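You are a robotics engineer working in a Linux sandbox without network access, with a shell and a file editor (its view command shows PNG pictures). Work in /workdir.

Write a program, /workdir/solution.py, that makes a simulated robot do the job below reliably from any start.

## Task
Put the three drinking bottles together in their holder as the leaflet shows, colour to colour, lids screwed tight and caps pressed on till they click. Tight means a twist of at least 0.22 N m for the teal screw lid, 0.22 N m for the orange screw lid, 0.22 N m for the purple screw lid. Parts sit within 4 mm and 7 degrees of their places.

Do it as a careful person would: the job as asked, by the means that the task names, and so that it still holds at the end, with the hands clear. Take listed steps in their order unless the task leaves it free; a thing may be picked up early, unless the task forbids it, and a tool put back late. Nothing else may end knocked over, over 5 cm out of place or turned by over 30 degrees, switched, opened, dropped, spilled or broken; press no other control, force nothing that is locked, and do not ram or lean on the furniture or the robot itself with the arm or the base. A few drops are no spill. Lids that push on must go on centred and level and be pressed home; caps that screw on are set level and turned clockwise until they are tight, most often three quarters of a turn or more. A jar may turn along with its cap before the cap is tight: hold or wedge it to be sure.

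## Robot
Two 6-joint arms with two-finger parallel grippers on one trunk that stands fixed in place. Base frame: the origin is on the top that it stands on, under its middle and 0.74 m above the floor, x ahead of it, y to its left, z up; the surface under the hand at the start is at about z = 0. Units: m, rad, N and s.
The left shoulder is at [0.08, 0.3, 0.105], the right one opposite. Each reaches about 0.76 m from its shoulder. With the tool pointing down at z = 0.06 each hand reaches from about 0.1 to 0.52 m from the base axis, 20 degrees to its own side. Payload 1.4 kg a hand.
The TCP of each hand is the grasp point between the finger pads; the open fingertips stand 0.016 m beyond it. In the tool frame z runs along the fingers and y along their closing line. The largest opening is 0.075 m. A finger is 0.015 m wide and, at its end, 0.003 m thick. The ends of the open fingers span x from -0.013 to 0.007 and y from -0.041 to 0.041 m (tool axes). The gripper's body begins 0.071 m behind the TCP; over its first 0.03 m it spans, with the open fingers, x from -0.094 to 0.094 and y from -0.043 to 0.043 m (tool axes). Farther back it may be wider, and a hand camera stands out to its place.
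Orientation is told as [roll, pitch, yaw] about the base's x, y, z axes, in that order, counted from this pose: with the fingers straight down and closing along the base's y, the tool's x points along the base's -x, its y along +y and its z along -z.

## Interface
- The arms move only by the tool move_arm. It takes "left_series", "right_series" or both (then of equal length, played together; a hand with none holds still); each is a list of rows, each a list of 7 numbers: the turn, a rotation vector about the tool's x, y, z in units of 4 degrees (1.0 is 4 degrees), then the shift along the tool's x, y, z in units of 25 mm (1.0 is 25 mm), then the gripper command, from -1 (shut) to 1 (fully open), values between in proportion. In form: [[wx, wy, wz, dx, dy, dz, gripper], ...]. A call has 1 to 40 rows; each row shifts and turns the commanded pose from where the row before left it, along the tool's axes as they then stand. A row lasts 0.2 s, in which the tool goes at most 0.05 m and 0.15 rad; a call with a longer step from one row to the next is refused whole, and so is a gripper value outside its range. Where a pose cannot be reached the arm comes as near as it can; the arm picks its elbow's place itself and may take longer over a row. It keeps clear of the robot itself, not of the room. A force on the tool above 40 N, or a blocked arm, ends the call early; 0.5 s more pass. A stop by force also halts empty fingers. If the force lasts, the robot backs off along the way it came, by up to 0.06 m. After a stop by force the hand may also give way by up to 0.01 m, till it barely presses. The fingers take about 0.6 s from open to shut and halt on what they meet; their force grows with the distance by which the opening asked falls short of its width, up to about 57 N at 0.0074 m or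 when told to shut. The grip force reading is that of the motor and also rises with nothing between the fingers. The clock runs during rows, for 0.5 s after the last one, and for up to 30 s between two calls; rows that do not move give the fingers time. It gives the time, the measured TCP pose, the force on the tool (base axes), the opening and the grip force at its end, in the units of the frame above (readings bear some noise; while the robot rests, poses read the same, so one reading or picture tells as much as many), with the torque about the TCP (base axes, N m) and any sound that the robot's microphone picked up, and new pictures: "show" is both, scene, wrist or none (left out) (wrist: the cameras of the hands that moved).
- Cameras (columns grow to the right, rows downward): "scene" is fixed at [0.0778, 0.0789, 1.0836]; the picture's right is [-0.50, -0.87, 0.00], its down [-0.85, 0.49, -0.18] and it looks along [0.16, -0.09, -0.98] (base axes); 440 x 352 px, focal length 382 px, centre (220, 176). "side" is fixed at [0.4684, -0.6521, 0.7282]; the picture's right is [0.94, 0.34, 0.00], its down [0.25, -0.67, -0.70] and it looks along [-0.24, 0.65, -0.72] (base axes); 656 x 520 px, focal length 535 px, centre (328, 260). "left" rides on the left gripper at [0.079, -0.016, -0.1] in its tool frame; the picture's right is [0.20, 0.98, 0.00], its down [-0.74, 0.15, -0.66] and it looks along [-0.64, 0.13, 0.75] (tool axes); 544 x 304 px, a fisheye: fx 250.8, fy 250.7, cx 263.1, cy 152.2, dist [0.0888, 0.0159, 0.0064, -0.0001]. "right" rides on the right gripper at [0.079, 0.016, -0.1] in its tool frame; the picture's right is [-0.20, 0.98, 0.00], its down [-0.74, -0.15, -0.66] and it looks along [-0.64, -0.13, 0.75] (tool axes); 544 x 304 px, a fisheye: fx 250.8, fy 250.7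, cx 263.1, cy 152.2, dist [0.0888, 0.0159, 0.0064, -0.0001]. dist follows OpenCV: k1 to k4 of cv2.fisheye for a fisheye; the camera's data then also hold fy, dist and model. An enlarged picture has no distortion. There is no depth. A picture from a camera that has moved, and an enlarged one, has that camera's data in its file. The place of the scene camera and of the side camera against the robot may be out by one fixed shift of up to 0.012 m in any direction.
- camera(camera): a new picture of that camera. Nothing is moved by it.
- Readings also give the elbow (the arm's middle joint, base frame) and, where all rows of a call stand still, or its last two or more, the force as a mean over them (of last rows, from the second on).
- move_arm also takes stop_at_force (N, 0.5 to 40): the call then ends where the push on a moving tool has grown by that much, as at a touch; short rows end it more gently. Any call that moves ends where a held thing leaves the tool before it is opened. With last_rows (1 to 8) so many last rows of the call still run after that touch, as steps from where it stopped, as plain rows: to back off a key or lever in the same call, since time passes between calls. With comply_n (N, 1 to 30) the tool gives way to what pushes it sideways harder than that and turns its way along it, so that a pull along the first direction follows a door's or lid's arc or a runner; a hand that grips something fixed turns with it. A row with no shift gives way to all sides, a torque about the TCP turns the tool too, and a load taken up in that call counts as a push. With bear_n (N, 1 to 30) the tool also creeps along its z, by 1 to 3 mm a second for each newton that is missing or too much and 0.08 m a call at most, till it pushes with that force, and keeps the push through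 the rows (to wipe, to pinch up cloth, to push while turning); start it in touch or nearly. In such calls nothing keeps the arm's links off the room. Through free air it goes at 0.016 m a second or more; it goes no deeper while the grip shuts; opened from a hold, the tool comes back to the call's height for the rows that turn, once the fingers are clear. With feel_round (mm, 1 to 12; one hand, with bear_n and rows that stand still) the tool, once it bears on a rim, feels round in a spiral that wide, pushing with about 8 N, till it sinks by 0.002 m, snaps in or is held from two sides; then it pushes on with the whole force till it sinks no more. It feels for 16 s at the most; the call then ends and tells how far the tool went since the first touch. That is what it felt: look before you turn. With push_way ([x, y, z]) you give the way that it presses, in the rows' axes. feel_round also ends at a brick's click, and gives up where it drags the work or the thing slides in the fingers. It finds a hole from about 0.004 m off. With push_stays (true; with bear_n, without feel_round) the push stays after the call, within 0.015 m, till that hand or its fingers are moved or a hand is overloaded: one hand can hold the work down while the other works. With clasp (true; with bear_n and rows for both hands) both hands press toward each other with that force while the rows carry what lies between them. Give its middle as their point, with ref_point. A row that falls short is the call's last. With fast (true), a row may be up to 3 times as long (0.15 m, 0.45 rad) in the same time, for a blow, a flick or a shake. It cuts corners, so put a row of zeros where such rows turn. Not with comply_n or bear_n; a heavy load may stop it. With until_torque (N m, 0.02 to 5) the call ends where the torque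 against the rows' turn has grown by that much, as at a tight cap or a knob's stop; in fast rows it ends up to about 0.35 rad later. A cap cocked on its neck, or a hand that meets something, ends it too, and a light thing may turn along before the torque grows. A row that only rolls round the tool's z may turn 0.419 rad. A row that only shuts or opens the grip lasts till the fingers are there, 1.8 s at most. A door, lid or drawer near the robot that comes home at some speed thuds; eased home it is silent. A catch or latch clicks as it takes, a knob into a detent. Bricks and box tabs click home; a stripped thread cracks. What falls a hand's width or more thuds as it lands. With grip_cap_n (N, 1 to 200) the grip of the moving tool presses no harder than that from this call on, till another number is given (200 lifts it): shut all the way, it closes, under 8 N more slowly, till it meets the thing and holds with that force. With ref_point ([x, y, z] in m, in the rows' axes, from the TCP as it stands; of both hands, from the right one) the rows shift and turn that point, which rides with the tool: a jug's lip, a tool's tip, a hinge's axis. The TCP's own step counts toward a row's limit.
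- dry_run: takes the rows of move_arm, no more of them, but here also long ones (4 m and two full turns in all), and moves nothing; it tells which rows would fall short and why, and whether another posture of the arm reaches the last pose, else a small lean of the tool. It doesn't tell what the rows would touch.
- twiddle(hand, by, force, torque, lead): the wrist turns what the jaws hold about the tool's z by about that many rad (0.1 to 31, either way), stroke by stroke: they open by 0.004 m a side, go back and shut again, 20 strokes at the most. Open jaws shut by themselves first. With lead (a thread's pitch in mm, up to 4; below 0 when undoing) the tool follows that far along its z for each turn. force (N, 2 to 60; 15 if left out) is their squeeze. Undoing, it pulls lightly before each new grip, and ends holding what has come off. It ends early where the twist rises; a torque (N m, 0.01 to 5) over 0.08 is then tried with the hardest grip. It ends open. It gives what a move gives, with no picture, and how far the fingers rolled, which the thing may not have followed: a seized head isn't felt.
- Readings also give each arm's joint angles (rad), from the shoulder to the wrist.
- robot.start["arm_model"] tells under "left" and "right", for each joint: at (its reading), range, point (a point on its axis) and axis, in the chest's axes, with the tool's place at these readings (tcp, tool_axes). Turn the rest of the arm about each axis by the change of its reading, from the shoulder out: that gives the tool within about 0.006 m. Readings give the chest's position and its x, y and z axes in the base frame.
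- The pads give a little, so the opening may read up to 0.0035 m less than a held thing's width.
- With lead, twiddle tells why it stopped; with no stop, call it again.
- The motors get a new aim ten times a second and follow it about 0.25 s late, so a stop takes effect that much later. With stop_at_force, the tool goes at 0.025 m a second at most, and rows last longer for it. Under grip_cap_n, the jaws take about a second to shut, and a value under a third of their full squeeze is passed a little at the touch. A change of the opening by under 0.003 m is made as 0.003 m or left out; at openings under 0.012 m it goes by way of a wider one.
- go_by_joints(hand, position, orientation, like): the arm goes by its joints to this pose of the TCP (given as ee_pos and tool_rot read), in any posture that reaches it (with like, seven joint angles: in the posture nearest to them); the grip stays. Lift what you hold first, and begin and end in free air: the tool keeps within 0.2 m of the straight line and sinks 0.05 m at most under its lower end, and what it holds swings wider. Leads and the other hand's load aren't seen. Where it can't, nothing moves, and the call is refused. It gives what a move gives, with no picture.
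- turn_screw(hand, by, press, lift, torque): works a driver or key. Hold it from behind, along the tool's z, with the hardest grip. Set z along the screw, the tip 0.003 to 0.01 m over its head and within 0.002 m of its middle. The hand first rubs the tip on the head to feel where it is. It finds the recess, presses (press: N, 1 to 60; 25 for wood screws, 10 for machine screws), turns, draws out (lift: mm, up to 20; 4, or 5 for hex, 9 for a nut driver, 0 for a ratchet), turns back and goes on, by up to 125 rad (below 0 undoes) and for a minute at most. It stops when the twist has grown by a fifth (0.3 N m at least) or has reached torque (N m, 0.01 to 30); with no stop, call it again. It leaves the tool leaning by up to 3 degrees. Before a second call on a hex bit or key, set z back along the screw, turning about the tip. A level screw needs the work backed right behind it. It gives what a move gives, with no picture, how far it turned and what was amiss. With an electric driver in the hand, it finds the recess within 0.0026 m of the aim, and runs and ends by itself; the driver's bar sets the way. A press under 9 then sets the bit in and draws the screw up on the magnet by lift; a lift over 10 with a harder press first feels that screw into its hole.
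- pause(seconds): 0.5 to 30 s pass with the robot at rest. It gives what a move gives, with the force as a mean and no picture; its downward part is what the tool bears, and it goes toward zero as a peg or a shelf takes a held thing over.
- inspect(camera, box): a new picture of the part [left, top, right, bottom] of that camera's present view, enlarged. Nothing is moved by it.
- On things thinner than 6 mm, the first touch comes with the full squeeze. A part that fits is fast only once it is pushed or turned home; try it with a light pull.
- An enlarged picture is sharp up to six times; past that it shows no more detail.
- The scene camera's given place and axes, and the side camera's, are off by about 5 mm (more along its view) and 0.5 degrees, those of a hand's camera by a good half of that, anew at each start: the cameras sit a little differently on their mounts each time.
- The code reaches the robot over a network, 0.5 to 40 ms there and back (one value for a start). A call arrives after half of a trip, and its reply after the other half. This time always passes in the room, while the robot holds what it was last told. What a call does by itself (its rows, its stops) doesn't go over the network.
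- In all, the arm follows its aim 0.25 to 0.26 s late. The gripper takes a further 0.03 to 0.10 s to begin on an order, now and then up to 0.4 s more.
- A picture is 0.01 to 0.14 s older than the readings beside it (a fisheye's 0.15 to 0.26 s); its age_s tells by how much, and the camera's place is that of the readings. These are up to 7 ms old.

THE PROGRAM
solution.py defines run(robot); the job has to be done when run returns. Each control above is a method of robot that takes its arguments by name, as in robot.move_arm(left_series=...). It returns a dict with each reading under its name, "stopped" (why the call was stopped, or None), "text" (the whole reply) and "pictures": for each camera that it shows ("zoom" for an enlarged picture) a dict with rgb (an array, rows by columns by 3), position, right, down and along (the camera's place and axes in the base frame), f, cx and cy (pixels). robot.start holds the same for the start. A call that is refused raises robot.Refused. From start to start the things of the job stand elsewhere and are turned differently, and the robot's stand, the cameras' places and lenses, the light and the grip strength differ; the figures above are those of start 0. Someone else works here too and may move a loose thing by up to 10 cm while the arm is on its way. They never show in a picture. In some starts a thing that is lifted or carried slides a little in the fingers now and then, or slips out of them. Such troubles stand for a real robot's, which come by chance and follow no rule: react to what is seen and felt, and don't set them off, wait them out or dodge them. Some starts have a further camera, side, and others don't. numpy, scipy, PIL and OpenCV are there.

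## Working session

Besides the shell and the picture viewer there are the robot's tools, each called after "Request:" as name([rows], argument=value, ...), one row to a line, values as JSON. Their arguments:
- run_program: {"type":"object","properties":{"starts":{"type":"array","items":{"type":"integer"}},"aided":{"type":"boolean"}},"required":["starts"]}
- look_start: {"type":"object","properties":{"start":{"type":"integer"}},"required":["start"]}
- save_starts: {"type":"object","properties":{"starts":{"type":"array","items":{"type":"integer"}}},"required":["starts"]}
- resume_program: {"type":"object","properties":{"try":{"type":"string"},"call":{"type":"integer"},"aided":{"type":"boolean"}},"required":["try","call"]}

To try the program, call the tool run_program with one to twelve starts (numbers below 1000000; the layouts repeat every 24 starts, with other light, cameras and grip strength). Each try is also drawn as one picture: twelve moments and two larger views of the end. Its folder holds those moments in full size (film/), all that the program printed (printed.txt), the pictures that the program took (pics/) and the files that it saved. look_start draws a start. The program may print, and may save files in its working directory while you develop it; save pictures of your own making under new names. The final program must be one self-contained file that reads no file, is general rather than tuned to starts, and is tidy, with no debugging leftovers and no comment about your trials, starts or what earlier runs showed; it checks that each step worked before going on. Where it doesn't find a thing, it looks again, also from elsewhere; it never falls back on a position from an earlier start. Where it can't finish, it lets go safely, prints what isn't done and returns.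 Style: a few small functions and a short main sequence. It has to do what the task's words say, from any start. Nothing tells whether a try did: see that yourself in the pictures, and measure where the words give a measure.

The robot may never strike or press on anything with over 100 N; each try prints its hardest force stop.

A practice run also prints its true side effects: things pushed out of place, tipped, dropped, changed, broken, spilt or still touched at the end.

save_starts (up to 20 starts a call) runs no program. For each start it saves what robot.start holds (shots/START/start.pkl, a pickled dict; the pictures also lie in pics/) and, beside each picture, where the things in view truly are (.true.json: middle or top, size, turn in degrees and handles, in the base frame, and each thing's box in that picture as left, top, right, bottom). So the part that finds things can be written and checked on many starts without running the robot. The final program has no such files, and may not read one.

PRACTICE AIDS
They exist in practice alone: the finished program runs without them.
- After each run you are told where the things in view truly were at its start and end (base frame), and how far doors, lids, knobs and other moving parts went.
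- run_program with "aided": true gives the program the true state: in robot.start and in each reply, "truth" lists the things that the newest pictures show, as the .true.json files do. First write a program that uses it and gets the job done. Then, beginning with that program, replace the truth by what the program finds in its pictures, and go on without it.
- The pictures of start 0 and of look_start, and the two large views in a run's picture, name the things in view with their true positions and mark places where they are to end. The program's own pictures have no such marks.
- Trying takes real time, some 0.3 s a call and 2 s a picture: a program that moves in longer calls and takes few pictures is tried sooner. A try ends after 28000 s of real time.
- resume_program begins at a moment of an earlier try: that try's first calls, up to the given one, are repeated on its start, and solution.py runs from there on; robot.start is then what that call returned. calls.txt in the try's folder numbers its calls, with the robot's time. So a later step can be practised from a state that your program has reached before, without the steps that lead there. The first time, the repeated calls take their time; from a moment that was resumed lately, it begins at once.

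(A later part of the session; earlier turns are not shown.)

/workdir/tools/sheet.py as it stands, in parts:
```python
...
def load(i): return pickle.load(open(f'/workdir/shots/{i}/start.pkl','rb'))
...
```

View /workdir/view/a.png

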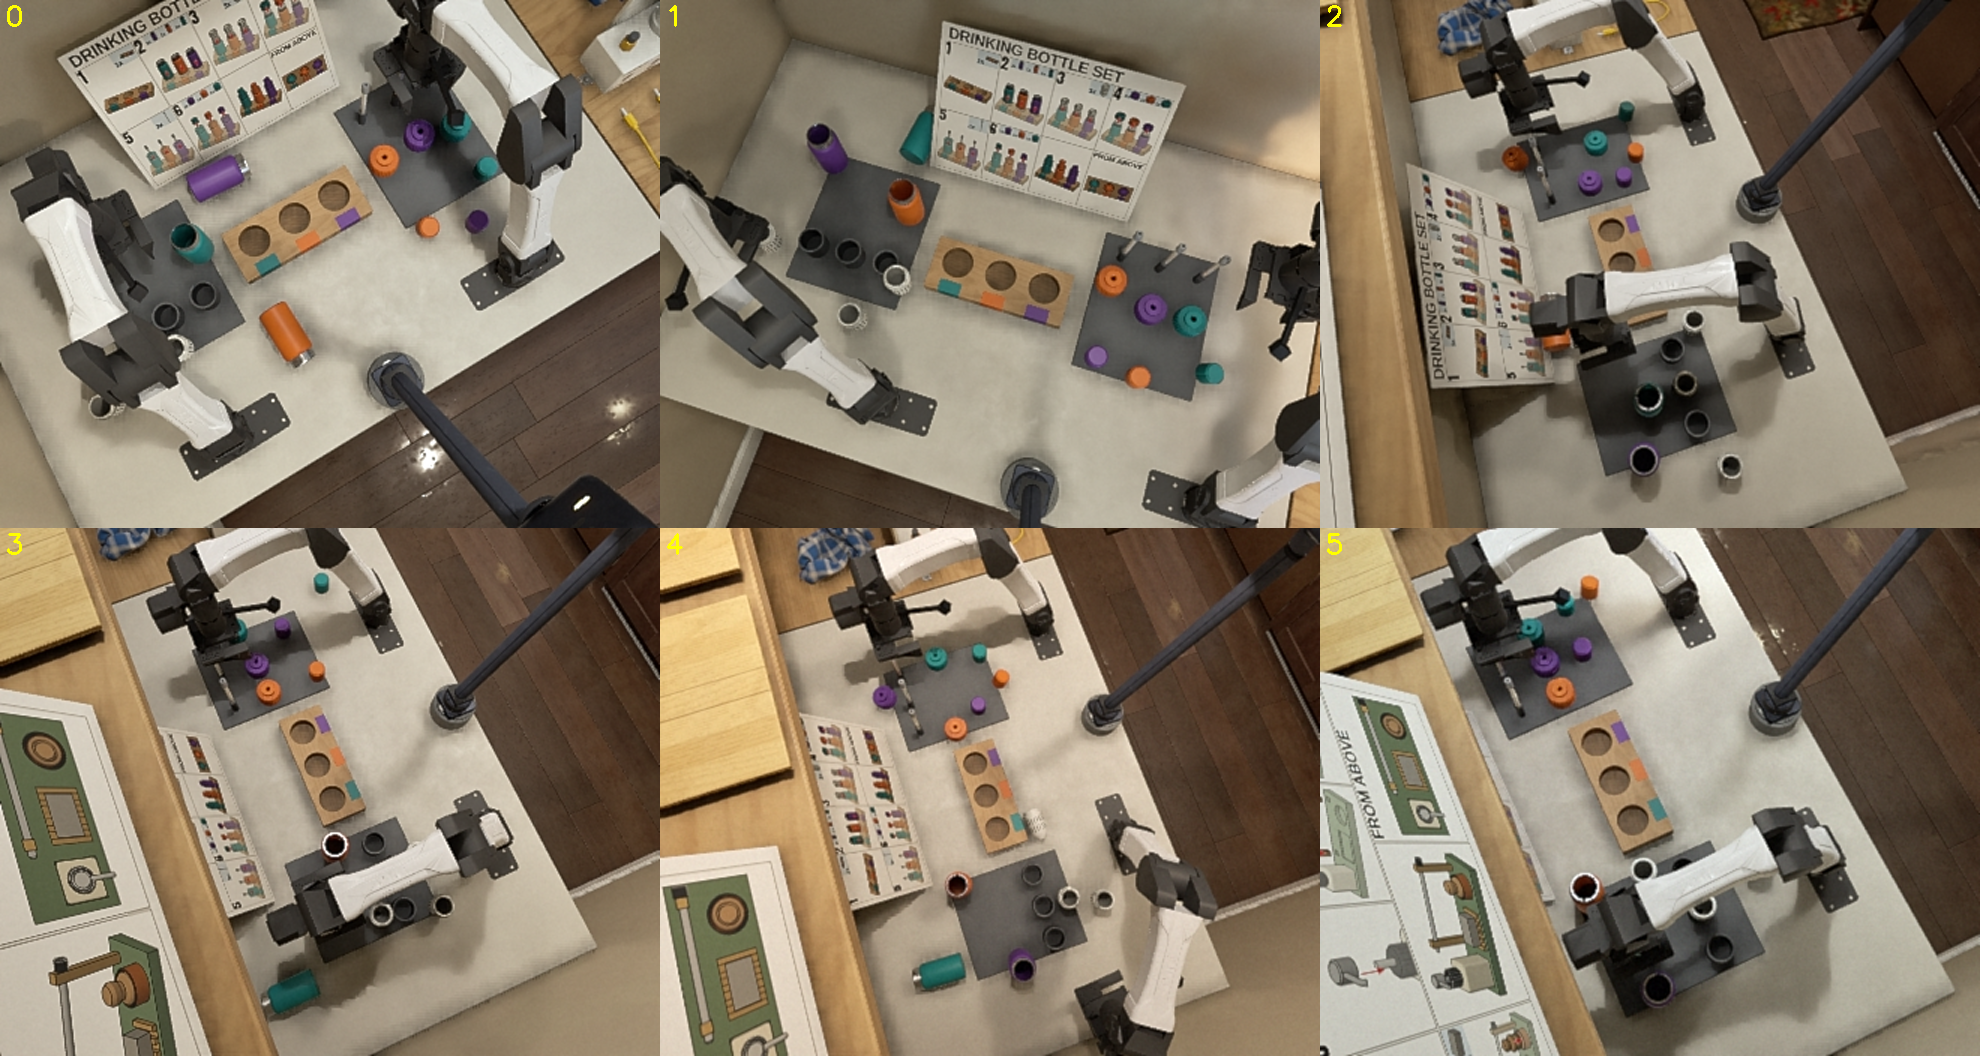

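```bash
cd /workdir; cat > tools/truth.py <<'E'
import json,glob,os
def truth(i):
    T={}
    for f in sorted(glob.glob(f'/workdir/shots/{i}/pics/*.true.json')):
        for t in json.load(open(f))['things']:
            T[(t['name'],tuple(t['centre']))]=t
    return sorted(T.values(),key=lambda t:(t['name'].split()[-1],t['name'],t['centre']))
if __name__=='__main__':
    for i in range(24):
        if not os.path.exists(f'/workdir/shots/{i}/start.pkl'): continue
        print('==',i)
        s=''
        for t in truth(i):
            n=t['name'].split()
            if n[-1]=='straw' and t['tilt']==0 and abs(t['centre'][2]-0.083)<0.002:
                s+=f" straw({t['centre'][0]:.3f},{t['centre'][1]:.3f})"; continue
            s+=f" {n[0][0]}-{n[-1]}({t['centre'][0]:.3f},{t['centre'][1]:.3f},{t['centre'][2]:.3f}"+(f" T{t['tilt']} y{t['yaw']:.0f}" if t['tilt'] or n[-1] in('board','holder') else '')+')'
        print(s)
E
python3 tools/truth.py
```

```text
== 0
 w-basket(0.220,0.459,0.037) w-basket(0.242,0.305,0.045) w-basket(0.499,0.399,0.045) g-board(0.368,0.298,0.025 T0 y-90) o-bottle(0.166,0.126,0.029 T90 y93) p-bottle(0.494,0.091,0.029 T90 y176) t-bottle(0.395,0.193,0.065) o-cap(0.210,-0.200,0.022 T13 y-46) p-cap(0.172,-0.287,0.018) t-cap(0.251,-0.355,0.026) o-lid(0.364,-0.197,0.026) p-lid(0.373,-0.282,0.026) t-lid(0.354,-0.354,0.026) straw(0.460,-0.358) straw(0.460,-0.282) straw(0.460,-0.206)
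== 1
 w-basket(0.189,0.395,0.037) w-basket(0.279,0.337,0.045) w-basket(0.285,0.609,0.037) g-board(0.368,-0.132,0.027 T0 y-90) o-bottle(0.428,0.372,0.065) p-bottle(0.488,0.559,0.065) t-bottle(0.590,0.396,0.029 T90 y-97) o-cap(0.241,-0.137,0.026) p-cap(0.255,-0.055,0.026) t-cap(0.288,-0.264,0.022 T14 y-107) o-lid(0.405,-0.048,0.026) p-lid(0.373,-0.132,0.026) t-lid(0.373,-0.208,0.026) straw(0.460,-0.208) straw(0.460,-0.132) straw(0.460,-0.056)
== 2
 w-basket(0.248,0.235,0.045) w-basket(0.275,0.514,0.037) w-basket(0.306,0.348,0.045) g-board(0.369,-0.229,0.027 T0 y-89) o-bottle(0.525,0.138,0.029 T90 y174) p-bottle(0.424,0.454,0.065) t-bottle(0.383,0.354,0.065) o-cap(0.235,-0.211,0.026) p-cap(0.283,-0.154,0.026) t-cap(0.222,-0.337,0.022 T15 y103) o-lid(0.520,-0.288,0.024 T12 y161) p-lid(0.363,-0.165,0.026) t-lid(0.320,-0.268,0.026) straw(0.460,-0.228) straw(0.460,-0.151) w-straw(0.461,-0.302,0.083 T2 y-91)
== 3
 w-basket(0.234,0.280,0.045) w-basket(0.234,0.398,0.045) w-basket(0.357,0.363,0.045) g-board(0.368,0.298,0.025 T0 y-90) o-bottle(0.390,0.200,0.065) p-bottle(0.477,0.289,0.065) t-bottle(0.591,0.435,0.029 T90 y90) o-cap(0.259,-0.209,0.026) p-cap(0.292,-0.349,0.026) t-cap(0.152,-0.433,0.018) o-lid(0.385,-0.205,0.026) p-lid(0.385,-0.281,0.026) t-lid(0.400,-0.390,0.026) straw(0.472,-0.281) straw(0.472,-0.205) straw(0.473,-0.357)
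== 4
 w-basket(0.173,0.428,0.037) w-basket(0.248,0.398,0.045) w-basket(0.255,0.214,0.021 T86 y1) g-board(0.365,-0.184,0.027 T0 y-89) o-bottle(0.477,0.291,0.065) p-bottle(0.398,0.502,0.065) t-bottle(0.581,0.463,0.029 T90 y-93) o-cap(0.214,-0.177,0.023 T17 y117) p-cap(0.294,-0.122,0.026) t-cap(0.245,-0.260,0.026) o-lid(0.368,-0.081,0.026) p-lid(0.518,-0.224,0.023 T12 y120) t-lid(0.358,-0.283,0.026) straw(0.456,-0.107) straw(0.457,-0.183) w-straw(0.460,-0.259,0.083 T2 y-92)
== 5
 w-basket(0.182,0.268,0.037) w-basket(0.306,0.298,0.045) w-basket(0.375,0.198,0.045) g-board(0.368,0.298,0.025 T0 y-90) o-bottle(0.480,0.191,0.065) p-bottle(0.436,0.393,0.065) t-bottle(0.428,0.298,0.065) o-cap(0.225,-0.410,0.022 T13 y86) p-cap(0.296,-0.278,0.026) t-cap(0.288,-0.390,0.026) o-lid(0.373,-0.208,0.026) p-lid(0.376,-0.284,0.026) t-lid(0.378,-0.360,0.026) straw(0.460,-0.205) straw(0.463,-0.281) straw(0.465,-0.357)
== 6
 w-basket(0.191,0.180,0.037) w-basket(0.261,0.268,0.045) w-basket(0.351,0.118,0.045) g-board(0.368,0.198,0.025 T0 y-90) o-bottle(0.481,0.101,0.065) p-bottle(0.384,0.296,0.065) t-bottle(0.499,0.262,0.065) o-cap(0.155,-0.515,0.018) p-cap(0.245,-0.439,0.026) t-cap(0.166,-0.381,0.018) o-lid(0.246,-0.273,0.024 T14 y-161) p-lid(0.373,-0.382,0.026) t-lid(0.373,-0.458,0.026) straw(0.460,-0.458) straw(0.460,-0.382) straw(0.460,-0.306)
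== 7
 w-basket(0.193,0.589,0.045) w-basket(0.197,0.296,0.021 T86 y-178) w-basket(0.265,0.630,0.037) o-bottle(0.465,0.300,0.029 T90 y-177) p-bottle(0.357,0.598,0.065) t-bottle(0.368,0.458,0.065) o-cap(0.229,-0.078,0.026) p-cap(0.181,-0.025,0.026) t-cap(0.178,-0.212,0.022 T13 y-66) w-holder(0.290,0.208,0.017 T0 y-90) o-lid(0.339,0.015,0.026) p-lid(0.343,-0.079,0.026) t-lid(0.467,-0.126,0.024 T12 y15) straw(0.401,0.007) straw(0.405,-0.069) straw(0.409,-0.145)
== 8
 w-basket(0.157,0.141,0.022 T86 y99) w-basket(0.188,0.423,0.037) w-basket(0.294,0.455,0.037) g-board(0.368,-0.282,0.027 T0 y-90) o-bottle(0.381,0.209,0.065) p-bottle(0.453,0.406,0.065) t-bottle(0.474,0.299,0.065) o-cap(0.259,-0.318,0.026) p-cap(0.161,-0.231,0.018) t-cap(0.177,-0.314,0.018) o-lid(0.411,-0.213,0.026) p-lid(0.373,-0.282,0.026) t-lid(0.386,-0.385,0.026) straw(0.459,-0.282) straw(0.460,-0.358) straw(0.460,-0.206)
== 9
 w-basket(0.166,0.374,0.037) w-basket(0.226,0.561,0.037) w-basket(0.356,0.449,0.045) g-board(0.368,-0.182,0.027 T0 y-90) o-bottle(0.428,0.322,0.065) p-bottle(0.435,0.493,0.065) t-bottle(0.496,0.413,0.065) o-cap(0.294,-0.141,0.026) p-cap(0.223,-0.289,0.023 T16 y-93) t-cap(0.278,-0.219,0.026) o-lid(0.398,-0.092,0.026) p-lid(0.373,-0.182,0.026) t-lid(0.344,-0.290,0.026) w-straw(0.460,-0.260,0.083 T2 y-90) straw(0.460,-0.182) straw(0.460,-0.106)
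== 10
 w-basket(0.170,0.515,0.037) w-basket(0.256,0.453,0.045) w-basket(0.345,0.348,0.045) o-bottle(0.448,0.246,0.029 T90 y-1) p-bottle(0.252,0.346,0.065) t-bottle(0.592,0.399,0.029 T90 y78) o-cap(0.279,-0.181,0.026) p-cap(0.276,-0.108,0.026) t-cap(0.144,-0.164,0.018) w-holder(0.340,0.158,0.017 T0 y-90) o-lid(0.381,-0.062,0.026) p-lid(0.385,-0.138,0.026) t-lid(0.307,-0.031,0.026) straw(0.468,-0.058) straw(0.472,-0.134) straw(0.475,-0.210)
== 11
 w-basket(0.219,0.510,0.037) w-basket(0.242,0.388,0.045) w-basket(0.358,0.350,0.045) g-board(0.378,-0.162,0.027 T0 y-92) o-bottle(0.475,0.311,0.065) p-bottle(0.587,0.345,0.028 T90 y83) t-bottle(0.372,0.493,0.065) o-cap(0.157,-0.212,0.018) p-cap(0.159,-0.110,0.018) t-cap(0.198,-0.281,0.018) o-lid(0.395,-0.276,0.026) p-lid(0.383,-0.162,0.026) t-lid(0.320,-0.246,0.026) straw(0.467,-0.241) straw(0.470,-0.165) straw(0.472,-0.089)
== 12
 w-basket(0.175,0.176,0.037) w-basket(0.262,0.285,0.045) w-basket(0.505,0.276,0.045) g-board(0.368,0.198,0.025 T0 y-90) o-bottle(0.483,0.124,0.065) p-bottle(0.381,0.297,0.065) t-bottle(0.428,0.198,0.065) o-cap(0.149,-0.440,0.018) p-cap(0.232,-0.361,0.024 T23 y-122) t-cap(0.292,-0.457,0.026) o-lid(0.327,-0.300,0.026) p-lid(0.362,-0.386,0.026) t-lid(0.484,-0.255,0.023 T12 y-99) straw(0.469,-0.460) straw(0.470,-0.384) straw(0.472,-0.308)
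== 13
 w-basket(0.227,0.266,0.037) w-basket(0.230,0.439,0.045) w-basket(0.234,0.358,0.045) g-board(0.373,-0.191,0.027 T0 y-87) o-bottle(0.452,0.291,0.065) p-bottle(0.584,0.405,0.029 T90 y-98) t-bottle(0.419,0.403,0.065) o-cap(0.248,-0.281,0.026) p-cap(0.156,-0.107,0.018) t-cap(0.298,-0.123,0.026) o-lid(0.397,-0.107,0.026) p-lid(0.378,-0.191,0.026) t-lid(0.381,-0.267,0.026) straw(0.461,-0.111) straw(0.465,-0.187) straw(0.468,-0.263)
== 14
 w-basket(0.182,0.509,0.037) w-basket(0.247,0.388,0.045) w-basket(0.436,0.301,0.045) g-board(0.368,-0.182,0.027 T0 y-90) o-bottle(0.501,0.507,0.065) p-bottle(0.463,0.587,0.028 T91 y-105) t-bottle(0.428,0.398,0.065) o-cap(0.147,-0.140,0.018) p-cap(0.272,-0.231,0.026) t-cap(0.129,-0.228,0.018) o-lid(0.373,-0.092,0.026) p-lid(0.344,-0.207,0.026) t-lid(0.375,-0.307,0.024 T14 y140) straw(0.459,-0.258) straw(0.460,-0.182) straw(0.460,-0.106)
== 15
 w-basket(0.162,0.184,0.037) w-basket(0.294,0.371,0.037) w-basket(0.582,0.215,0.021 T86 y-90) g-board(0.373,0.210,0.025 T0 y-88) o-bottle(0.390,0.102,0.065) p-bottle(0.452,0.303,0.065) t-bottle(0.480,0.113,0.065) o-cap(0.290,-0.306,0.026) p-cap(0.233,-0.394,0.024 T24 y-3) t-cap(0.147,-0.319,0.018) o-lid(0.377,-0.295,0.026) p-lid(0.359,-0.378,0.026) t-lid(0.388,-0.446,0.026) straw(0.464,-0.289) straw(0.469,-0.365) straw(0.474,-0.441)
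== 16
 w-basket(0.169,0.456,0.037) w-basket(0.189,0.611,0.037) w-basket(0.595,0.542,0.021 T86 y-93) g-board(0.368,0.498,0.025 T0 y-90) o-bottle(0.483,0.401,0.065) p-bottle(0.401,0.690,0.029 T90 y-4) t-bottle(0.382,0.502,0.065) o-cap(0.113,-0.141,0.018) p-cap(0.270,-0.094,0.026) t-cap(0.173,-0.044,0.018) o-lid(0.407,0.014,0.026) p-lid(0.386,-0.069,0.026) t-lid(0.405,-0.175,0.026) straw(0.470,0.010) straw(0.473,-0.066) straw(0.475,-0.142)
== 17
 w-basket(0.249,0.277,0.045) w-basket(0.254,0.208,0.045) w-basket(0.309,0.115,0.045) g-board(0.373,0.189,0.025 T0 y-92) o-bottle(0.469,0.104,0.065) p-bottle(0.455,0.288,0.065) t-bottle(0.369,0.267,0.065) o-cap(0.212,-0.455,0.022 T13 y-106) p-cap(0.236,-0.389,0.026) t-cap(0.204,-0.320,0.018) o-lid(0.518,-0.452,0.024 T13 y-18) p-lid(0.373,-0.379,0.026) t-lid(0.342,-0.475,0.026) straw(0.460,-0.455) straw(0.460,-0.379) straw(0.460,-0.303)
== 18
 w-basket(0.232,0.309,0.045) w-basket(0.270,0.528,0.037) w-basket(0.335,0.236,0.045) g-board(0.368,0.348,0.025 T0 y-90) o-bottle(0.484,0.250,0.065) p-bottle(0.404,0.552,0.029 T90 y-171) t-bottle(0.395,0.379,0.065) o-cap(0.231,-0.391,0.018) p-cap(0.185,-0.167,0.018) t-cap(0.298,-0.241,0.026) o-lid(0.405,-0.147,0.026) p-lid(0.373,-0.229,0.026) t-lid(0.353,-0.316,0.026) straw(0.459,-0.151) straw(0.460,-0.228) straw(0.461,-0.305)
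== 19
 w-basket(0.125,0.420,0.037) w-basket(0.237,0.560,0.037) w-basket(0.520,0.386,0.022 T86 y51) g-board(0.318,-0.182,0.027 T0 y-90) o-bottle(0.336,0.301,0.065) p-bottle(0.403,0.604,0.029 T90 y4) t-bottle(0.378,0.398,0.065) o-cap(0.003,-0.178,0.018) p-cap(0.245,-0.121,0.026) t-cap(0.217,-0.185,0.026) o-lid(0.323,-0.106,0.026) p-lid(0.323,-0.182,0.026) t-lid(0.277,-0.308,0.024 T13 y-76) straw(0.410,-0.258) straw(0.410,-0.182) straw(0.410,-0.106)
== 20
 w-basket(0.213,0.504,0.037) w-basket(0.241,0.368,0.045) w-basket(0.243,0.295,0.045) g-board(0.368,0.398,0.025 T0 y-90) o-bottle(0.453,0.301,0.065) p-bottle(0.484,0.505,0.065) t-bottle(0.367,0.492,0.065) o-cap(0.234,-0.300,0.023 T16 y-117) p-cap(0.221,-0.146,0.024 T22 y123) t-cap(0.158,-0.177,0.018) o-lid(0.395,-0.084,0.026) p-lid(0.373,-0.182,0.026) t-lid(0.373,-0.258,0.026) straw(0.460,-0.258) straw(0.460,-0.182) straw(0.460,-0.106)
== 21
 w-basket(0.261,0.256,0.045) w-basket(0.267,0.370,0.037) w-basket(0.367,0.110,0.045) g-board(0.378,0.199,0.025 T0 y-88) o-bottle(0.595,0.191,0.029 T90 y88) p-bottle(0.494,0.304,0.065) t-bottle(0.438,0.202,0.065) o-cap(0.155,-0.468,0.018) p-cap(0.294,-0.425,0.026) t-cap(0.220,-0.433,0.024 T21 y154) o-lid(0.373,-0.306,0.026) p-lid(0.373,-0.382,0.026) t-lid(0.367,-0.504,0.025 T15 y20) straw(0.460,-0.458) straw(0.460,-0.382) straw(0.460,-0.306)
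== 23
 w-basket(0.174,0.340,0.037) w-basket(0.259,0.213,0.045) w-basket(0.306,0.298,0.045) g-board(0.368,0.298,0.025 T0 y-90) o-bottle(0.390,0.195,0.065) p-bottle(0.385,0.332,0.065) t-bottle(0.493,0.281,0.065) o-cap(0.224,-0.376,0.024 T22 y-136) p-cap(0.283,-0.215,0.026) t-cap(0.220,-0.277,0.023 T19 y-57) o-lid(0.397,-0.248,0.026) p-lid(0.518,-0.309,0.024 T14 y94) t-lid(0.354,-0.384,0.026) straw(0.460,-0.213) w-straw(0.461,-0.367,0.083 T2 y-87) straw(0.461,-0.289)
```

View /workdir/view/b.png

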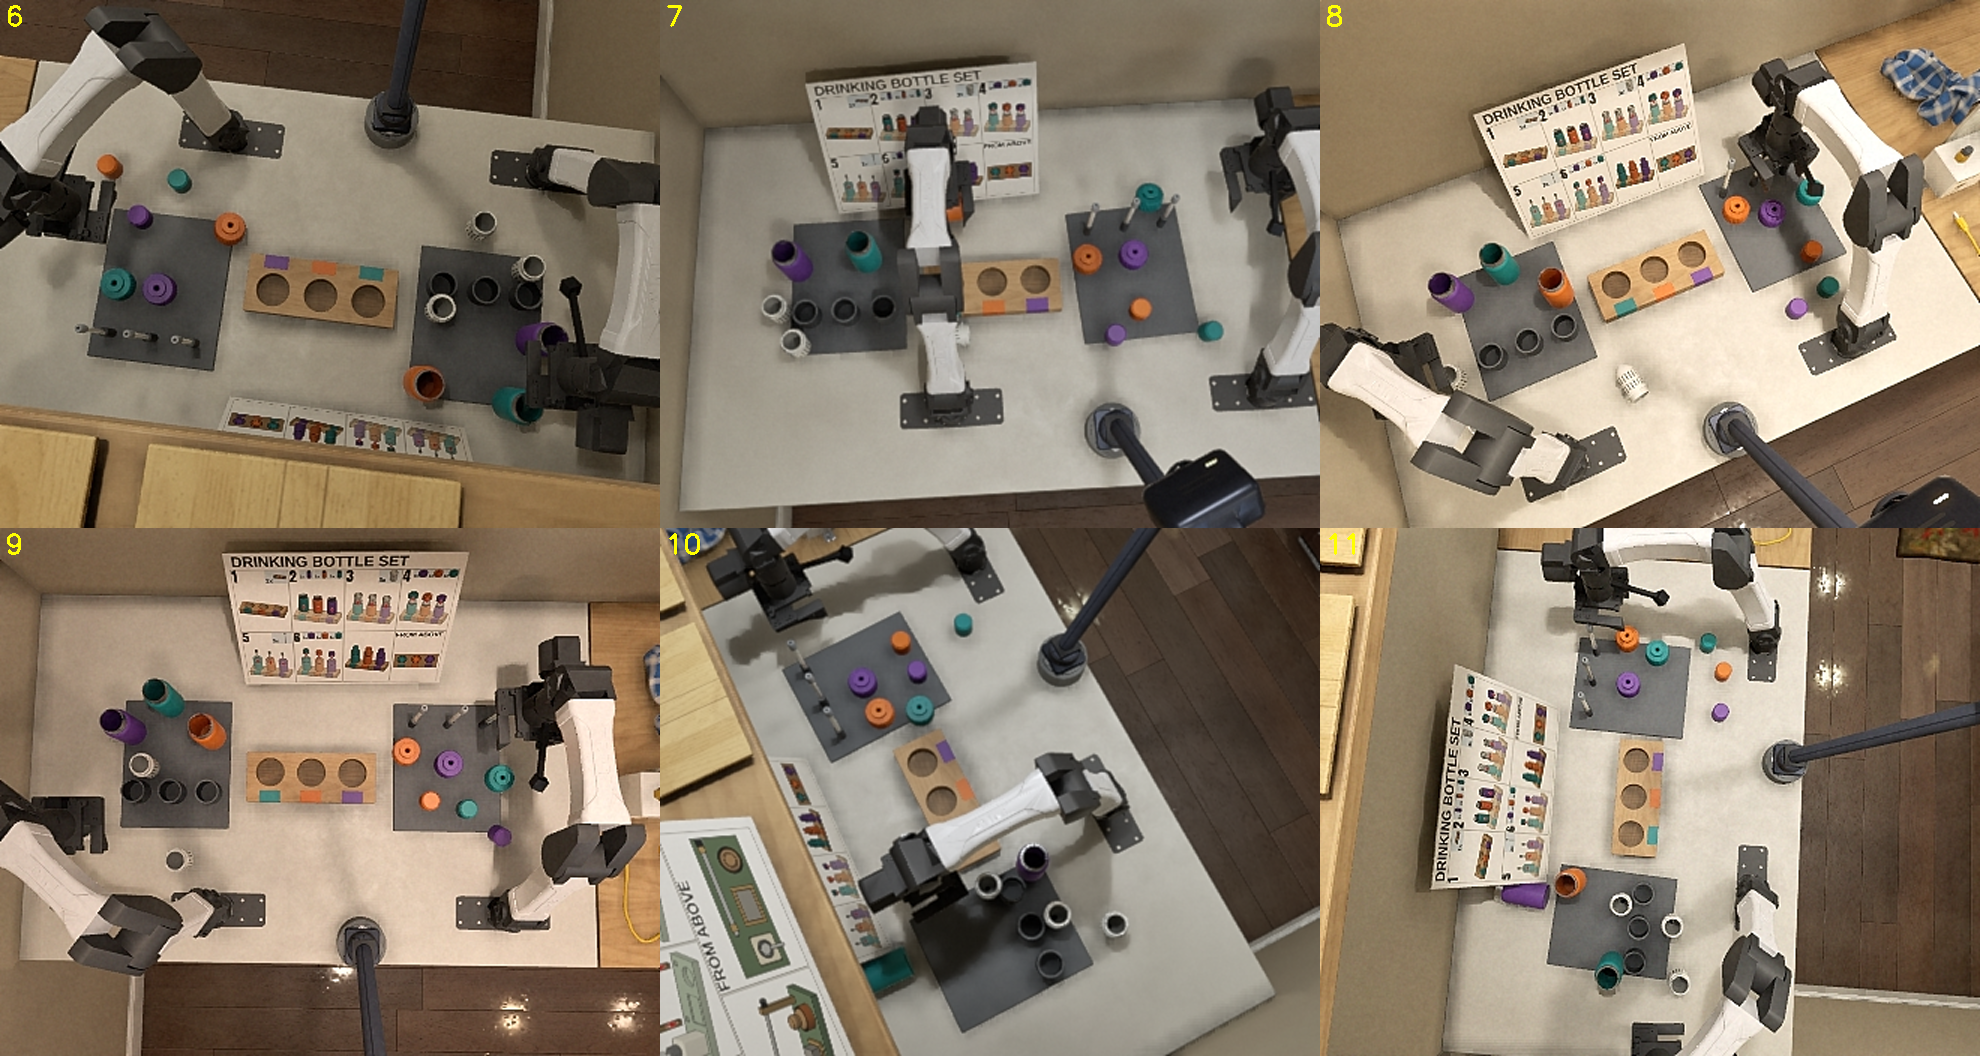

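```bash
cd /workdir; cat > solution.py <<'E'
import numpy as np, cv2, time
def run(robot):
    print([m for m in dir(robot) if not m.startswith('_')])
    for b in ([140,10,230,82],[225,10,315,82],[150,50,230,114],[225,50,305,114],[140,5,320,115]):
        r=robot.inspect(camera='scene',box=b)
        p=r['pictures']['zoom']
        print({k:(v.shape if k=='rgb' else v) for k,v in p.items()}, r['clock'] if 'clock' in r else r.keys())
    for b in ([155,20,195,60],[190,20,230,60],[230,20,270,60],[270,20,310,60],[160,62,200,105],[190,62,230,105],[225,62,265,105],[260,62,300,105]):
        r=robot.inspect(camera='scene',box=b)
        p=r['pictures']['zoom']
        print({k:(v.shape if k=='rgb' else v) for k,v in p.items()})
    print(r['text'])
E
```

```text
(no output)
```

Request:
run_program(starts=[9], aided=true)

```text
start 9: the program ran to its end; ended at 0 s after 13 calls; force stops 0; side effects: none; picture: runs/003_start9/film.png
truly, at the start (base frame, m): teal drinking bottle middle [0.496, 0.413, 0.065], turned -97.0 degrees; white fruit basket middle [0.166, 0.374, 0.037], turned 80.0 degrees; white straw middle [0.46, -0.106, 0.083], turned -90.0 degrees; orange drinking bottle middle [0.428, 0.322, 0.065], turned -90.0 degrees; white fruit basket middle [0.226, 0.561, 0.037], turned -179.0 degrees; white straw middle [0.46, -0.182, 0.083], turned -90.0 degrees; purple drinking bottle middle [0.435, 0.493, 0.065], turned 5.0 degrees; white fruit basket middle [0.356, 0.449, 0.045], turned 57.0 degrees; white straw middle [0.46, -0.26, 0.083], turned -90.0 degrees; teal screw lid middle [0.344, -0.29, 0.026], turned 1.0 degrees; teal dust cap middle [0.278, -0.219, 0.026], turned -136.0 degrees; orange screw lid middle [0.398,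 -0.092, 0.026], turned 56.0 degrees; orange dust cap middle [0.294, -0.141, 0.026], turned -154.0 degrees; purple screw lid middle [0.373, -0.182, 0.026], turned -90.0 degrees; purple dust cap middle [0.223, -0.289, 0.023], turned -93.0 degrees; grey straw board middle [0.368, -0.182, 0.027], turned -90.0 degrees
truly, at the end (base frame, m): teal drinking bottle middle [0.496, 0.413, 0.065], turned -97.0 degrees; white fruit basket middle [0.166, 0.374, 0.037], turned 80.0 degrees; white straw middle [0.46, -0.106, 0.083], turned -90.0 degrees; orange drinking bottle middle [0.428, 0.322, 0.065], turned -90.0 degrees; white fruit basket middle [0.226, 0.561, 0.037], turned -179.0 degrees; white straw middle [0.46, -0.182, 0.083], turned -90.0 degrees; purple drinking bottle middle [0.435, 0.493, 0.065], turned 5.0 degrees; white fruit basket middle [0.356, 0.449, 0.045], turned 57.0 degrees; white straw middle [0.46, -0.26, 0.083], turned -90.0 degrees; teal screw lid middle [0.344, -0.29, 0.026], turned 1.0 degrees; teal dust cap middle [0.278, -0.219, 0.026], turned -136.0 degrees; orange screw lid middle [0.398, -0.092, 0.026], turned 56.0 degrees; orange dust cap middle [0.294, -0.141, 0.026], turned -154.0 degrees; purple screw lid middle [0.373, -0.182, 0.026], turned -90.0 degrees; purple dust cap middle [0.223, -0.289, 0.023], turned -93.0 degrees; grey straw board middle [0.368, -0.182, 0.027], turned -90.0 degrees
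 'right': array([ 0.0089, -1.    ,  0.    ]), 'down': array([-0.9965, -0.0089, -0.0833]), 'along': array([ 8.330e-02,  7.000e-04, -9.965e-01]), 'f': 835.2, 'cx': 195.6, 'cy': 430.2, 'age_s': 0.033, 'rgb': (352, 440, 3)} dict_keys(['stopped', 'text', '2.44 times; it has an f, cx and cy of its own', 'truth', 'pictures'])
{'position': array([0.2212, 0.0761, 1.1109]), 'right': array([ 0.0089, -1.    ,  0.    ]), 'down': array([-0.9965, -0.0089, -0.0833]), 'along': array([ 8.330e-02,  7.000e-04, -9.965e-01]), 'f': 3006.7, 'cx': 616.0, 'cy': 1372.8, 'age_s': 0.029, 'rgb': (352, 440, 3)}
{'position': array([0.2212, 0.0761, 1.1109]), 'right': array([ 0.0089, -1.    ,  0.    ]), 'down': array([-0.9965, -0.0089, -0.0833]), 'along': array([ 8.330e-02,  7.000e-04, -9.965e-01]), 'f': 3006.7, 'cx': 308.0, 'cy': 1372.8, 'age_s': 0.036, 'rgb': (352, 440, 3)}
{'position': array([0.2212, 0.0761, 1.1109]), 'right': array([ 0.0089, -1.    ,  0.    ]), 'down': array([-0.9965, -0.0089, -0.0833]), 'along': array([ 8.330e-02,  7.000e-04, -9.965e-01]), 'f': 3006.7, 'cx': -44.0, 'cy': 1372.8, 'age_s': 0.033, 'rgb': (352, 440, 3)}
{'position': array([0.2212, 0.0761, 1.1109]), 'right': array([ 0.0089, -1.    ,  0.    ]), 'down': array([-0.9965, -0.0089, -0.0833]), 'along': array([ 8.330e-02,  7.000e-04, -9.965e-01]), 'f': 3006.7, 'cx': -396.0, 'cy': 1372.8, 'age_s': 0.039, 'rgb': (352, 440, 3)}
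{'position': array([0.2212, 0.0761, 1.1109]), 'right': array([ 0.0089, -1.    ,  0.    ]), 'down': array([-0.9965, -0.0089, -0.0833]), 'along': array([ 8.330e-02,  7.000e-04, -9.965e-01]), 'f': 2797.0, 'cx': 547.4, 'cy': 933.2, 'age_s': 0.046, 'rgb': (352, 440, 3)}
{'position': array([0.2212, 0.0761, 1.1109]), 'right': array([ 0.0089, -1.    ,  0.    ]), 'down': array([-0.9965, -0.0089, -0.0833]), 'along': array([ 8.330e-02,  7.000e-04, -9.965e-01]), 'f': 2797.0, 'cx': 301.9, 'cy': 933.2, 'age_s': 0.043, 'rgb': (352, 440, 3)}
{'position': array([0.2212, 0.0761, 1.1109]), 'right': array([ 0.0089, -1.    ,  0.    ]), 'down': array([-0.9965, -0.0089, -0.0833]), 'along': array([ 8.330e-02,  7.000e-04, -9.965e-01]), 'f': 2797.0, 'cx': 15.3, 'cy': 933.2, 'age_s': 0.016, 'rgb': (352, 440, 3)}
{'position': array([0.2212, 0.0761, 1.1109]), 'right': array([ 0.0089, -1.    ,  0.    ]), 'down': array([-0.9965, -0.0089, -0.0833]), 'along': array([ 8.330e-02,  7.000e-04, -9.965e-01]), 'f': 2797.0, 'cx': -271.2, 'cy': 933.2, 'age_s': 0.046, 'rgb': (352, 440, 3)}
8.19 times; it has an f, cx and cy of its own
```

```bash
cd /workdir; ls -R runs/003_start9 | head -60; cat runs/003_start9/printed.txt | head -3 | cut -c1-600; cat runs/003_start9/calls.txt; cat > tools/mont.py <<'E'
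import sys,cv2,numpy as np,os
out,cols,sc=sys.argv[1],int(sys.argv[2]),float(sys.argv[3])
ims=[]
for f in sys.argv[4:]:
    im=cv2.imread(f)
    if sc!=1: im=cv2.resize(im,None,fx=sc,fy=sc,interpolation=cv2.INTER_CUBIC if sc>1 else cv2.INTER_AREA)
    cv2.putText(im,os.path.basename(f)[:-4],(3,14),0,0.5,(0,255,255),1)
    ims.append(im)
H=max(i.shape[0] for i in ims);W=max(i.shape[1] for i in ims)
ims=[cv2.copyMakeBorder(i,0,H-i.shape[0],0,W-i.shape[1],cv2.BORDER_CONSTANT) for i in ims]
while len(ims)%cols: ims.append(np.zeros_like(ims[0]))
cv2.imwrite(out,np.vstack([np.hstack(ims[k:k+cols]) for k in range(0,len(ims),cols)]))
E
python3 tools/mont.py view/a.png 4 1 $(ls runs/003_start9/pics/*zoom*.png | tail -8)
```

```text
runs/003_start9:
calls.txt
film
film.png
pics
printed.txt
solution.py

runs/003_start9/film:
00_0s.png
01_0s.png
02_0s.png
03_0s.png
04_0s.png
05_0s.png
06_0s.png
07_0s.png
08_0s.png
09_0s.png
10_0s.png
11_0s.png

runs/003_start9/pics:
000_left.json
000_left.png
000_right.json
000_right.png
000_scene.json
000_scene.png
000_side.json
000_side.png
001_zoom.json
001_zoom.png
002_zoom.json
002_zoom.png
003_zoom.json
003_zoom.png
004_zoom.json
004_zoom.png
005_zoom.json
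005_zoom.png
006_zoom.json
006_zoom.png
007_zoom.json
007_zoom.png
008_zoom.json
008_zoom.png
009_zoom.json
009_zoom.png
010_zoom.json
010_zoom.png
011_zoom.json
011_zoom.png
012_zoom.json
012_zoom.png
013_zoom.json
013_zoom.png
['Refused', 'start']
{'position': array([0.2212, 0.0761, 1.1109]), 'right': array([ 0.0089, -1.    ,  0.    ]), 'down': array([-0.9965, -0.0089, -0.0833]), 'along': array([ 8.330e-02,  7.000e-04, -9.965e-01]), 'f': 1670.4, 'cx': 391.1, 'cy': 811.6, 'age_s': 0.016, 'rgb': (352, 440, 3)} dict_keys(['stopped', 'text', '4.89 times; it has an f, cx and cy of its own', 'truth', 'pictures'])
{'position': array([0.2212, 0.0761, 1.1109]), 'right': array([ 0.0089, -1.    ,  0.    ]), 'down': array([-0.9965, -0.0089, -0.0833]), 'along': array([ 8.330e-02,  7.000e-04, -9.965e-01]), 'f': 1670.4, 'cx': -24.4, 'cy': 811.6, 'age_s': 0.023, 'rgb': (352, 440, 3)} dict_keys(['stopped', 'text', '4.89 times; it has an f, cx and cy of its own', 'truth', 'pictures'])
1 0.0 s inspect
2 0.1 s inspect
3 0.1 s inspect
4 0.1 s inspect
5 0.2 s inspect
6 0.2 s inspect
7 0.3 s inspect
8 0.3 s inspect
9 0.3 s inspect
10 0.4 s inspect
11 0.4 s inspect
12 0.4 s inspect
13 0.5 s inspect
```

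View /workdir/view/a.png

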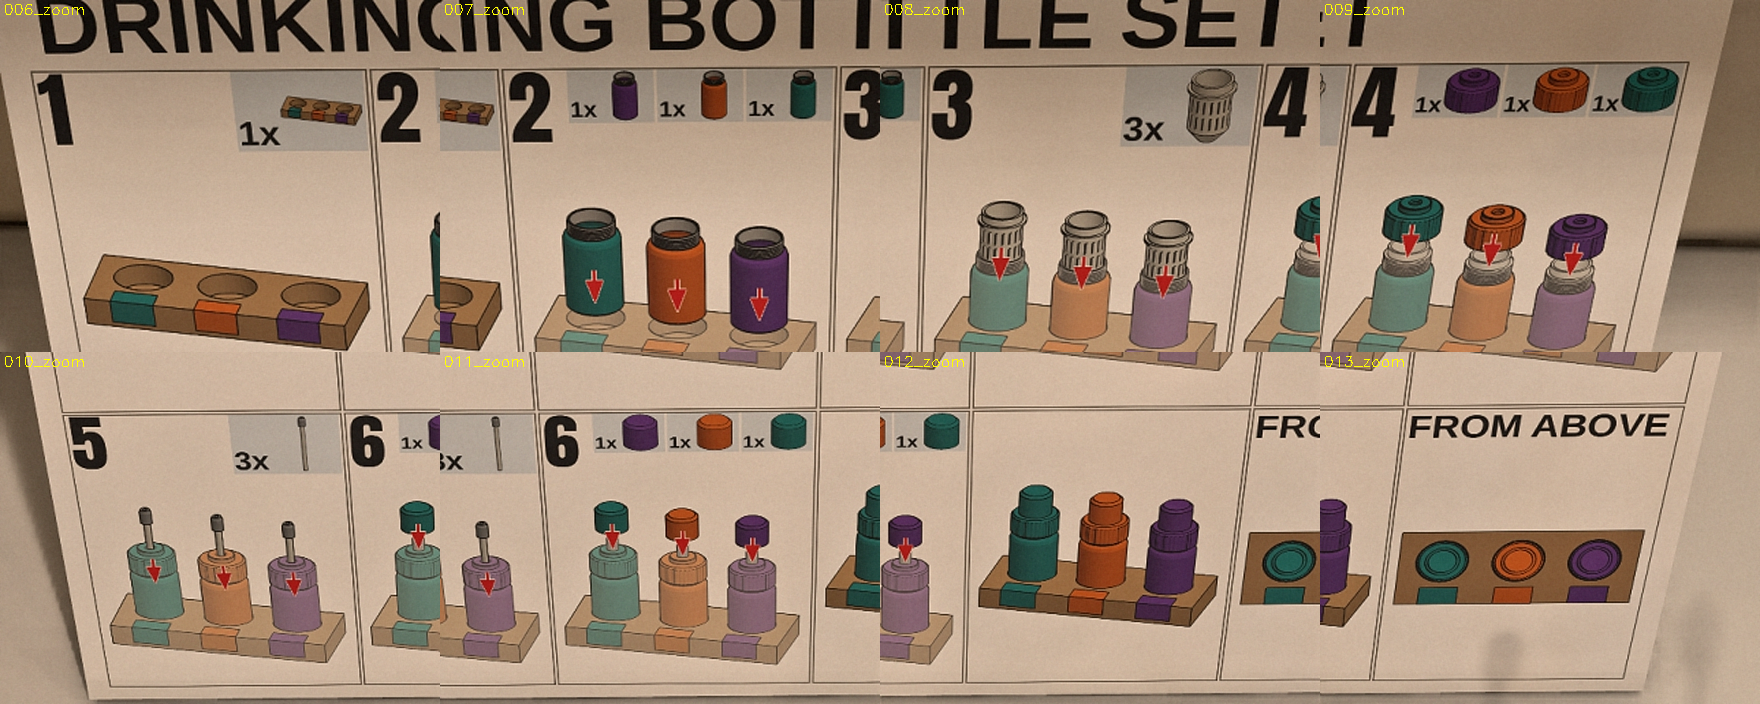

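```bash
cd /workdir; cat > solution.py <<'E'
import numpy as np, cv2, time
def run(robot):
    for b in ([360,95,440,215],[400,150,510,290],[280,400,440,515],[190,310,300,460]):
        r=robot.inspect(camera='side',box=b)
    for b in ([130,0,330,100],[260,100,400,280]):
        r=robot.inspect(camera='right',box=b)
    for b in ([0,10,200,180],):
        r=robot.inspect(camera='left',box=b)
    r=robot.inspect(camera='scene',box=[145,105,255,195])
    r=robot.inspect(camera='scene',box=[160,195,220,255])
    print(r['truth'])
E
```

```text
(no output)
```

Request:
run_program(starts=[0], aided=true)

```text
start 0: the program ran to its end; ended at 0 s after 9 calls; force stops 0; side effects: none; picture: runs/004_start0/film.png
truly, at the start (base frame, m): teal drinking bottle middle [0.395, 0.193, 0.065], turned 21.0 degrees; white fruit basket middle [0.22, 0.459, 0.037], turned -73.0 degrees; white straw middle [0.46, -0.206, 0.083], turned -90.0 degrees; orange drinking bottle middle [0.166, 0.126, 0.029], turned 93.0 degrees; white fruit basket middle [0.242, 0.305, 0.045], turned 57.0 degrees; white straw middle [0.46, -0.282, 0.083], turned -90.0 degrees; purple drinking bottle middle [0.494, 0.091, 0.029], turned 176.0 degrees; white fruit basket middle [0.499, 0.399, 0.045], turned -85.0 degrees; white straw middle [0.46, -0.358, 0.083], turned -90.0 degrees; teal screw lid middle [0.354, -0.354, 0.026], turned 180.0 degrees; teal dust cap middle [0.251, -0.355, 0.026], turned 26.0 degrees; orange screw lid middle [0.364, -0.197, 0.026], turned 145.0 degrees; orange dust cap middle [0.21, -0.2, 0.022], turned -46.0 degrees; purple screw lid middle [0.373, -0.282, 0.026], turned -90.0 degrees; purple dust cap middle [0.172, -0.287, 0.018],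 turned -92.0 degrees; grey bottle board middle [0.368, 0.298, 0.025], turned -90.0 degrees
truly, at the end (base frame, m): teal drinking bottle middle [0.395, 0.193, 0.065], turned 21.0 degrees; white fruit basket middle [0.22, 0.459, 0.037], turned -73.0 degrees; white straw middle [0.46, -0.206, 0.083], turned -90.0 degrees; orange drinking bottle middle [0.166, 0.126, 0.029], turned 93.0 degrees; white fruit basket middle [0.242, 0.305, 0.045], turned 57.0 degrees; white straw middle [0.46, -0.282, 0.083], turned -90.0 degrees; purple drinking bottle middle [0.494, 0.091, 0.029], turned 176.0 degrees; white fruit basket middle [0.499, 0.399, 0.045], turned -85.0 degrees; white straw middle [0.46, -0.358, 0.083], turned -90.0 degrees; teal screw lid middle [0.354, -0.354, 0.026], turned 180.0 degrees; teal dust cap middle [0.251, -0.355, 0.026], turned 26.0 degrees; orange screw lid middle [0.364, -0.197, 0.026], turned 145.0 degrees; orange dust cap middle [0.21, -0.2, 0.022], turned -46.0 degrees; purple screw lid middle [0.373, -0.282, 0.026], turned -90.0 degrees; purple dust cap middle [0.172, -0.287, 0.018], turned -92.0 degrees; grey bottle board middle [0.368, 0.298, 0.025], turned -90.0 degrees
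[{'name': 'teal drinking bottle', 'centre': [0.395, 0.193, 0.065], 'size': [0.058, 0.058, 0.114], 'yaw': 21.0, 'tilt': 0, 'foot_top_z': [0.008, 0.122]}, {'name': 'white fruit basket', 'centre': [0.22, 0.459, 0.037], 'size': [0.046, 0.046, 0.074], 'yaw': -73.0, 'tilt': 0, 'foot_top_z': [0.0, 0.074]}, {'name': 'white straw', 'centre': [0.46, -0.206, 0.083], 'size': [0.014, 0.014, 0.15], 'yaw': -90.0, 'tilt': 0, 'foot_top_z': [0.008, 0.158]}, {'name': 'orange drinking bottle', 'centre': [0.166, 0.126, 0.029], 'size': [0.058, 0.058, 0.114], 'yaw': 93.0, 'tilt': 90, 'foot_top_z': [-0.006, 0.064]}, {'name': 'white fruit basket', 'centre': [0.242, 0.305, 0.045], 'size': [0.046, 0.046, 0.074], 'yaw': 57.0, 'tilt': 0, 'foot_top_z': [0.008, 0.082]}, {'name': 'white straw', 'centre': [0.46, -0.282, 0.083], 'size': [0.014, 0.014, 0.15], 'yaw': -90.0, 'tilt': 0, 'foot_top_z': [0.008, 0.158]}, {'name': 'purple drinking bottle', 'centre': [0.494, 0.091, 0.029], 'size': [0.058, 0.058, 0.114], 'yaw': 176.0, 'tilt': 90, 'foot_top_z': [-0.012, 0.07]}, {'name': 'white fruit basket', 'centre': [0.499, 0.399, 0.045], 'size': [0.046, 0.046, 0.074], 'yaw': -85.0, 'tilt': 0, 'foot_top_z': [0.008, 0.082]}, {'name': 'white straw', 'centre': [0.46, -0.358, 0.083], 'size': [0.014, 0.014, 0.15], 'yaw': -90.0, 'tilt': 0, 'foot_top_z': [0.008, 0.158]}, {'name': 'teal screw lid', 'centre': [0.354, -0.354, 0.026], 'size': [0.055, 0.055, 0.036], 'yaw': 180.0, 'tilt': 0, 'foot_top_z': [0.008, 0.044]}, {'name': 'teal dust cap', 'centre': [0.251, -0.355, 0.026], 'size': [0.038, 0.038, 0.036], 'yaw': 26.0, 'tilt': 0, 'foot_top_z': [0.008, 0.044]}, {'name': 'orange screw lid', 'centre': [0.364, -0.197, 0.026], 'size': [0.055, 0.055, 0.036], 'yaw': 145.0, 'tilt': 0, 'foot_top_z': [0.008, 0.044]}, {'name': 'orange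 dust cap', 'centre': [0.21, -0.2, 0.022], 'size': [0.038, 0.038, 0.036], 'yaw': -46.0, 'tilt': 13, 'foot_top_z': [-0.002, 0.045]}, {'name': 'purple screw lid', 'centre': [0.373, -0.282, 0.026], 'size': [0.055, 0.055, 0.036], 'yaw': -90.0, 'tilt': 0, 'foot_top_z': [0.008, 0.044]}, {'name': 'purple dust cap', 'centre': [0.172, -0.287, 0.018], 'size': [0.038, 0.038, 0.036], 'yaw': -92.0, 'tilt': 0, 'foot_top_z': [0.0, 0.036]}, {'name': 'grey bottle board', 'centre': [0.368, 0.298, 0.025], 'size': [0.23, 0.276, 0.05], 'yaw': -90.0, 'tilt': 0, 'foot_top_z': [0.0, 0.05]}]
```

```bash
cd /workdir; python3 tools/mont.py view/a.png 3 1 $(ls runs/004_start0/pics/*zoom*.png)
```

```text
(no output)
```

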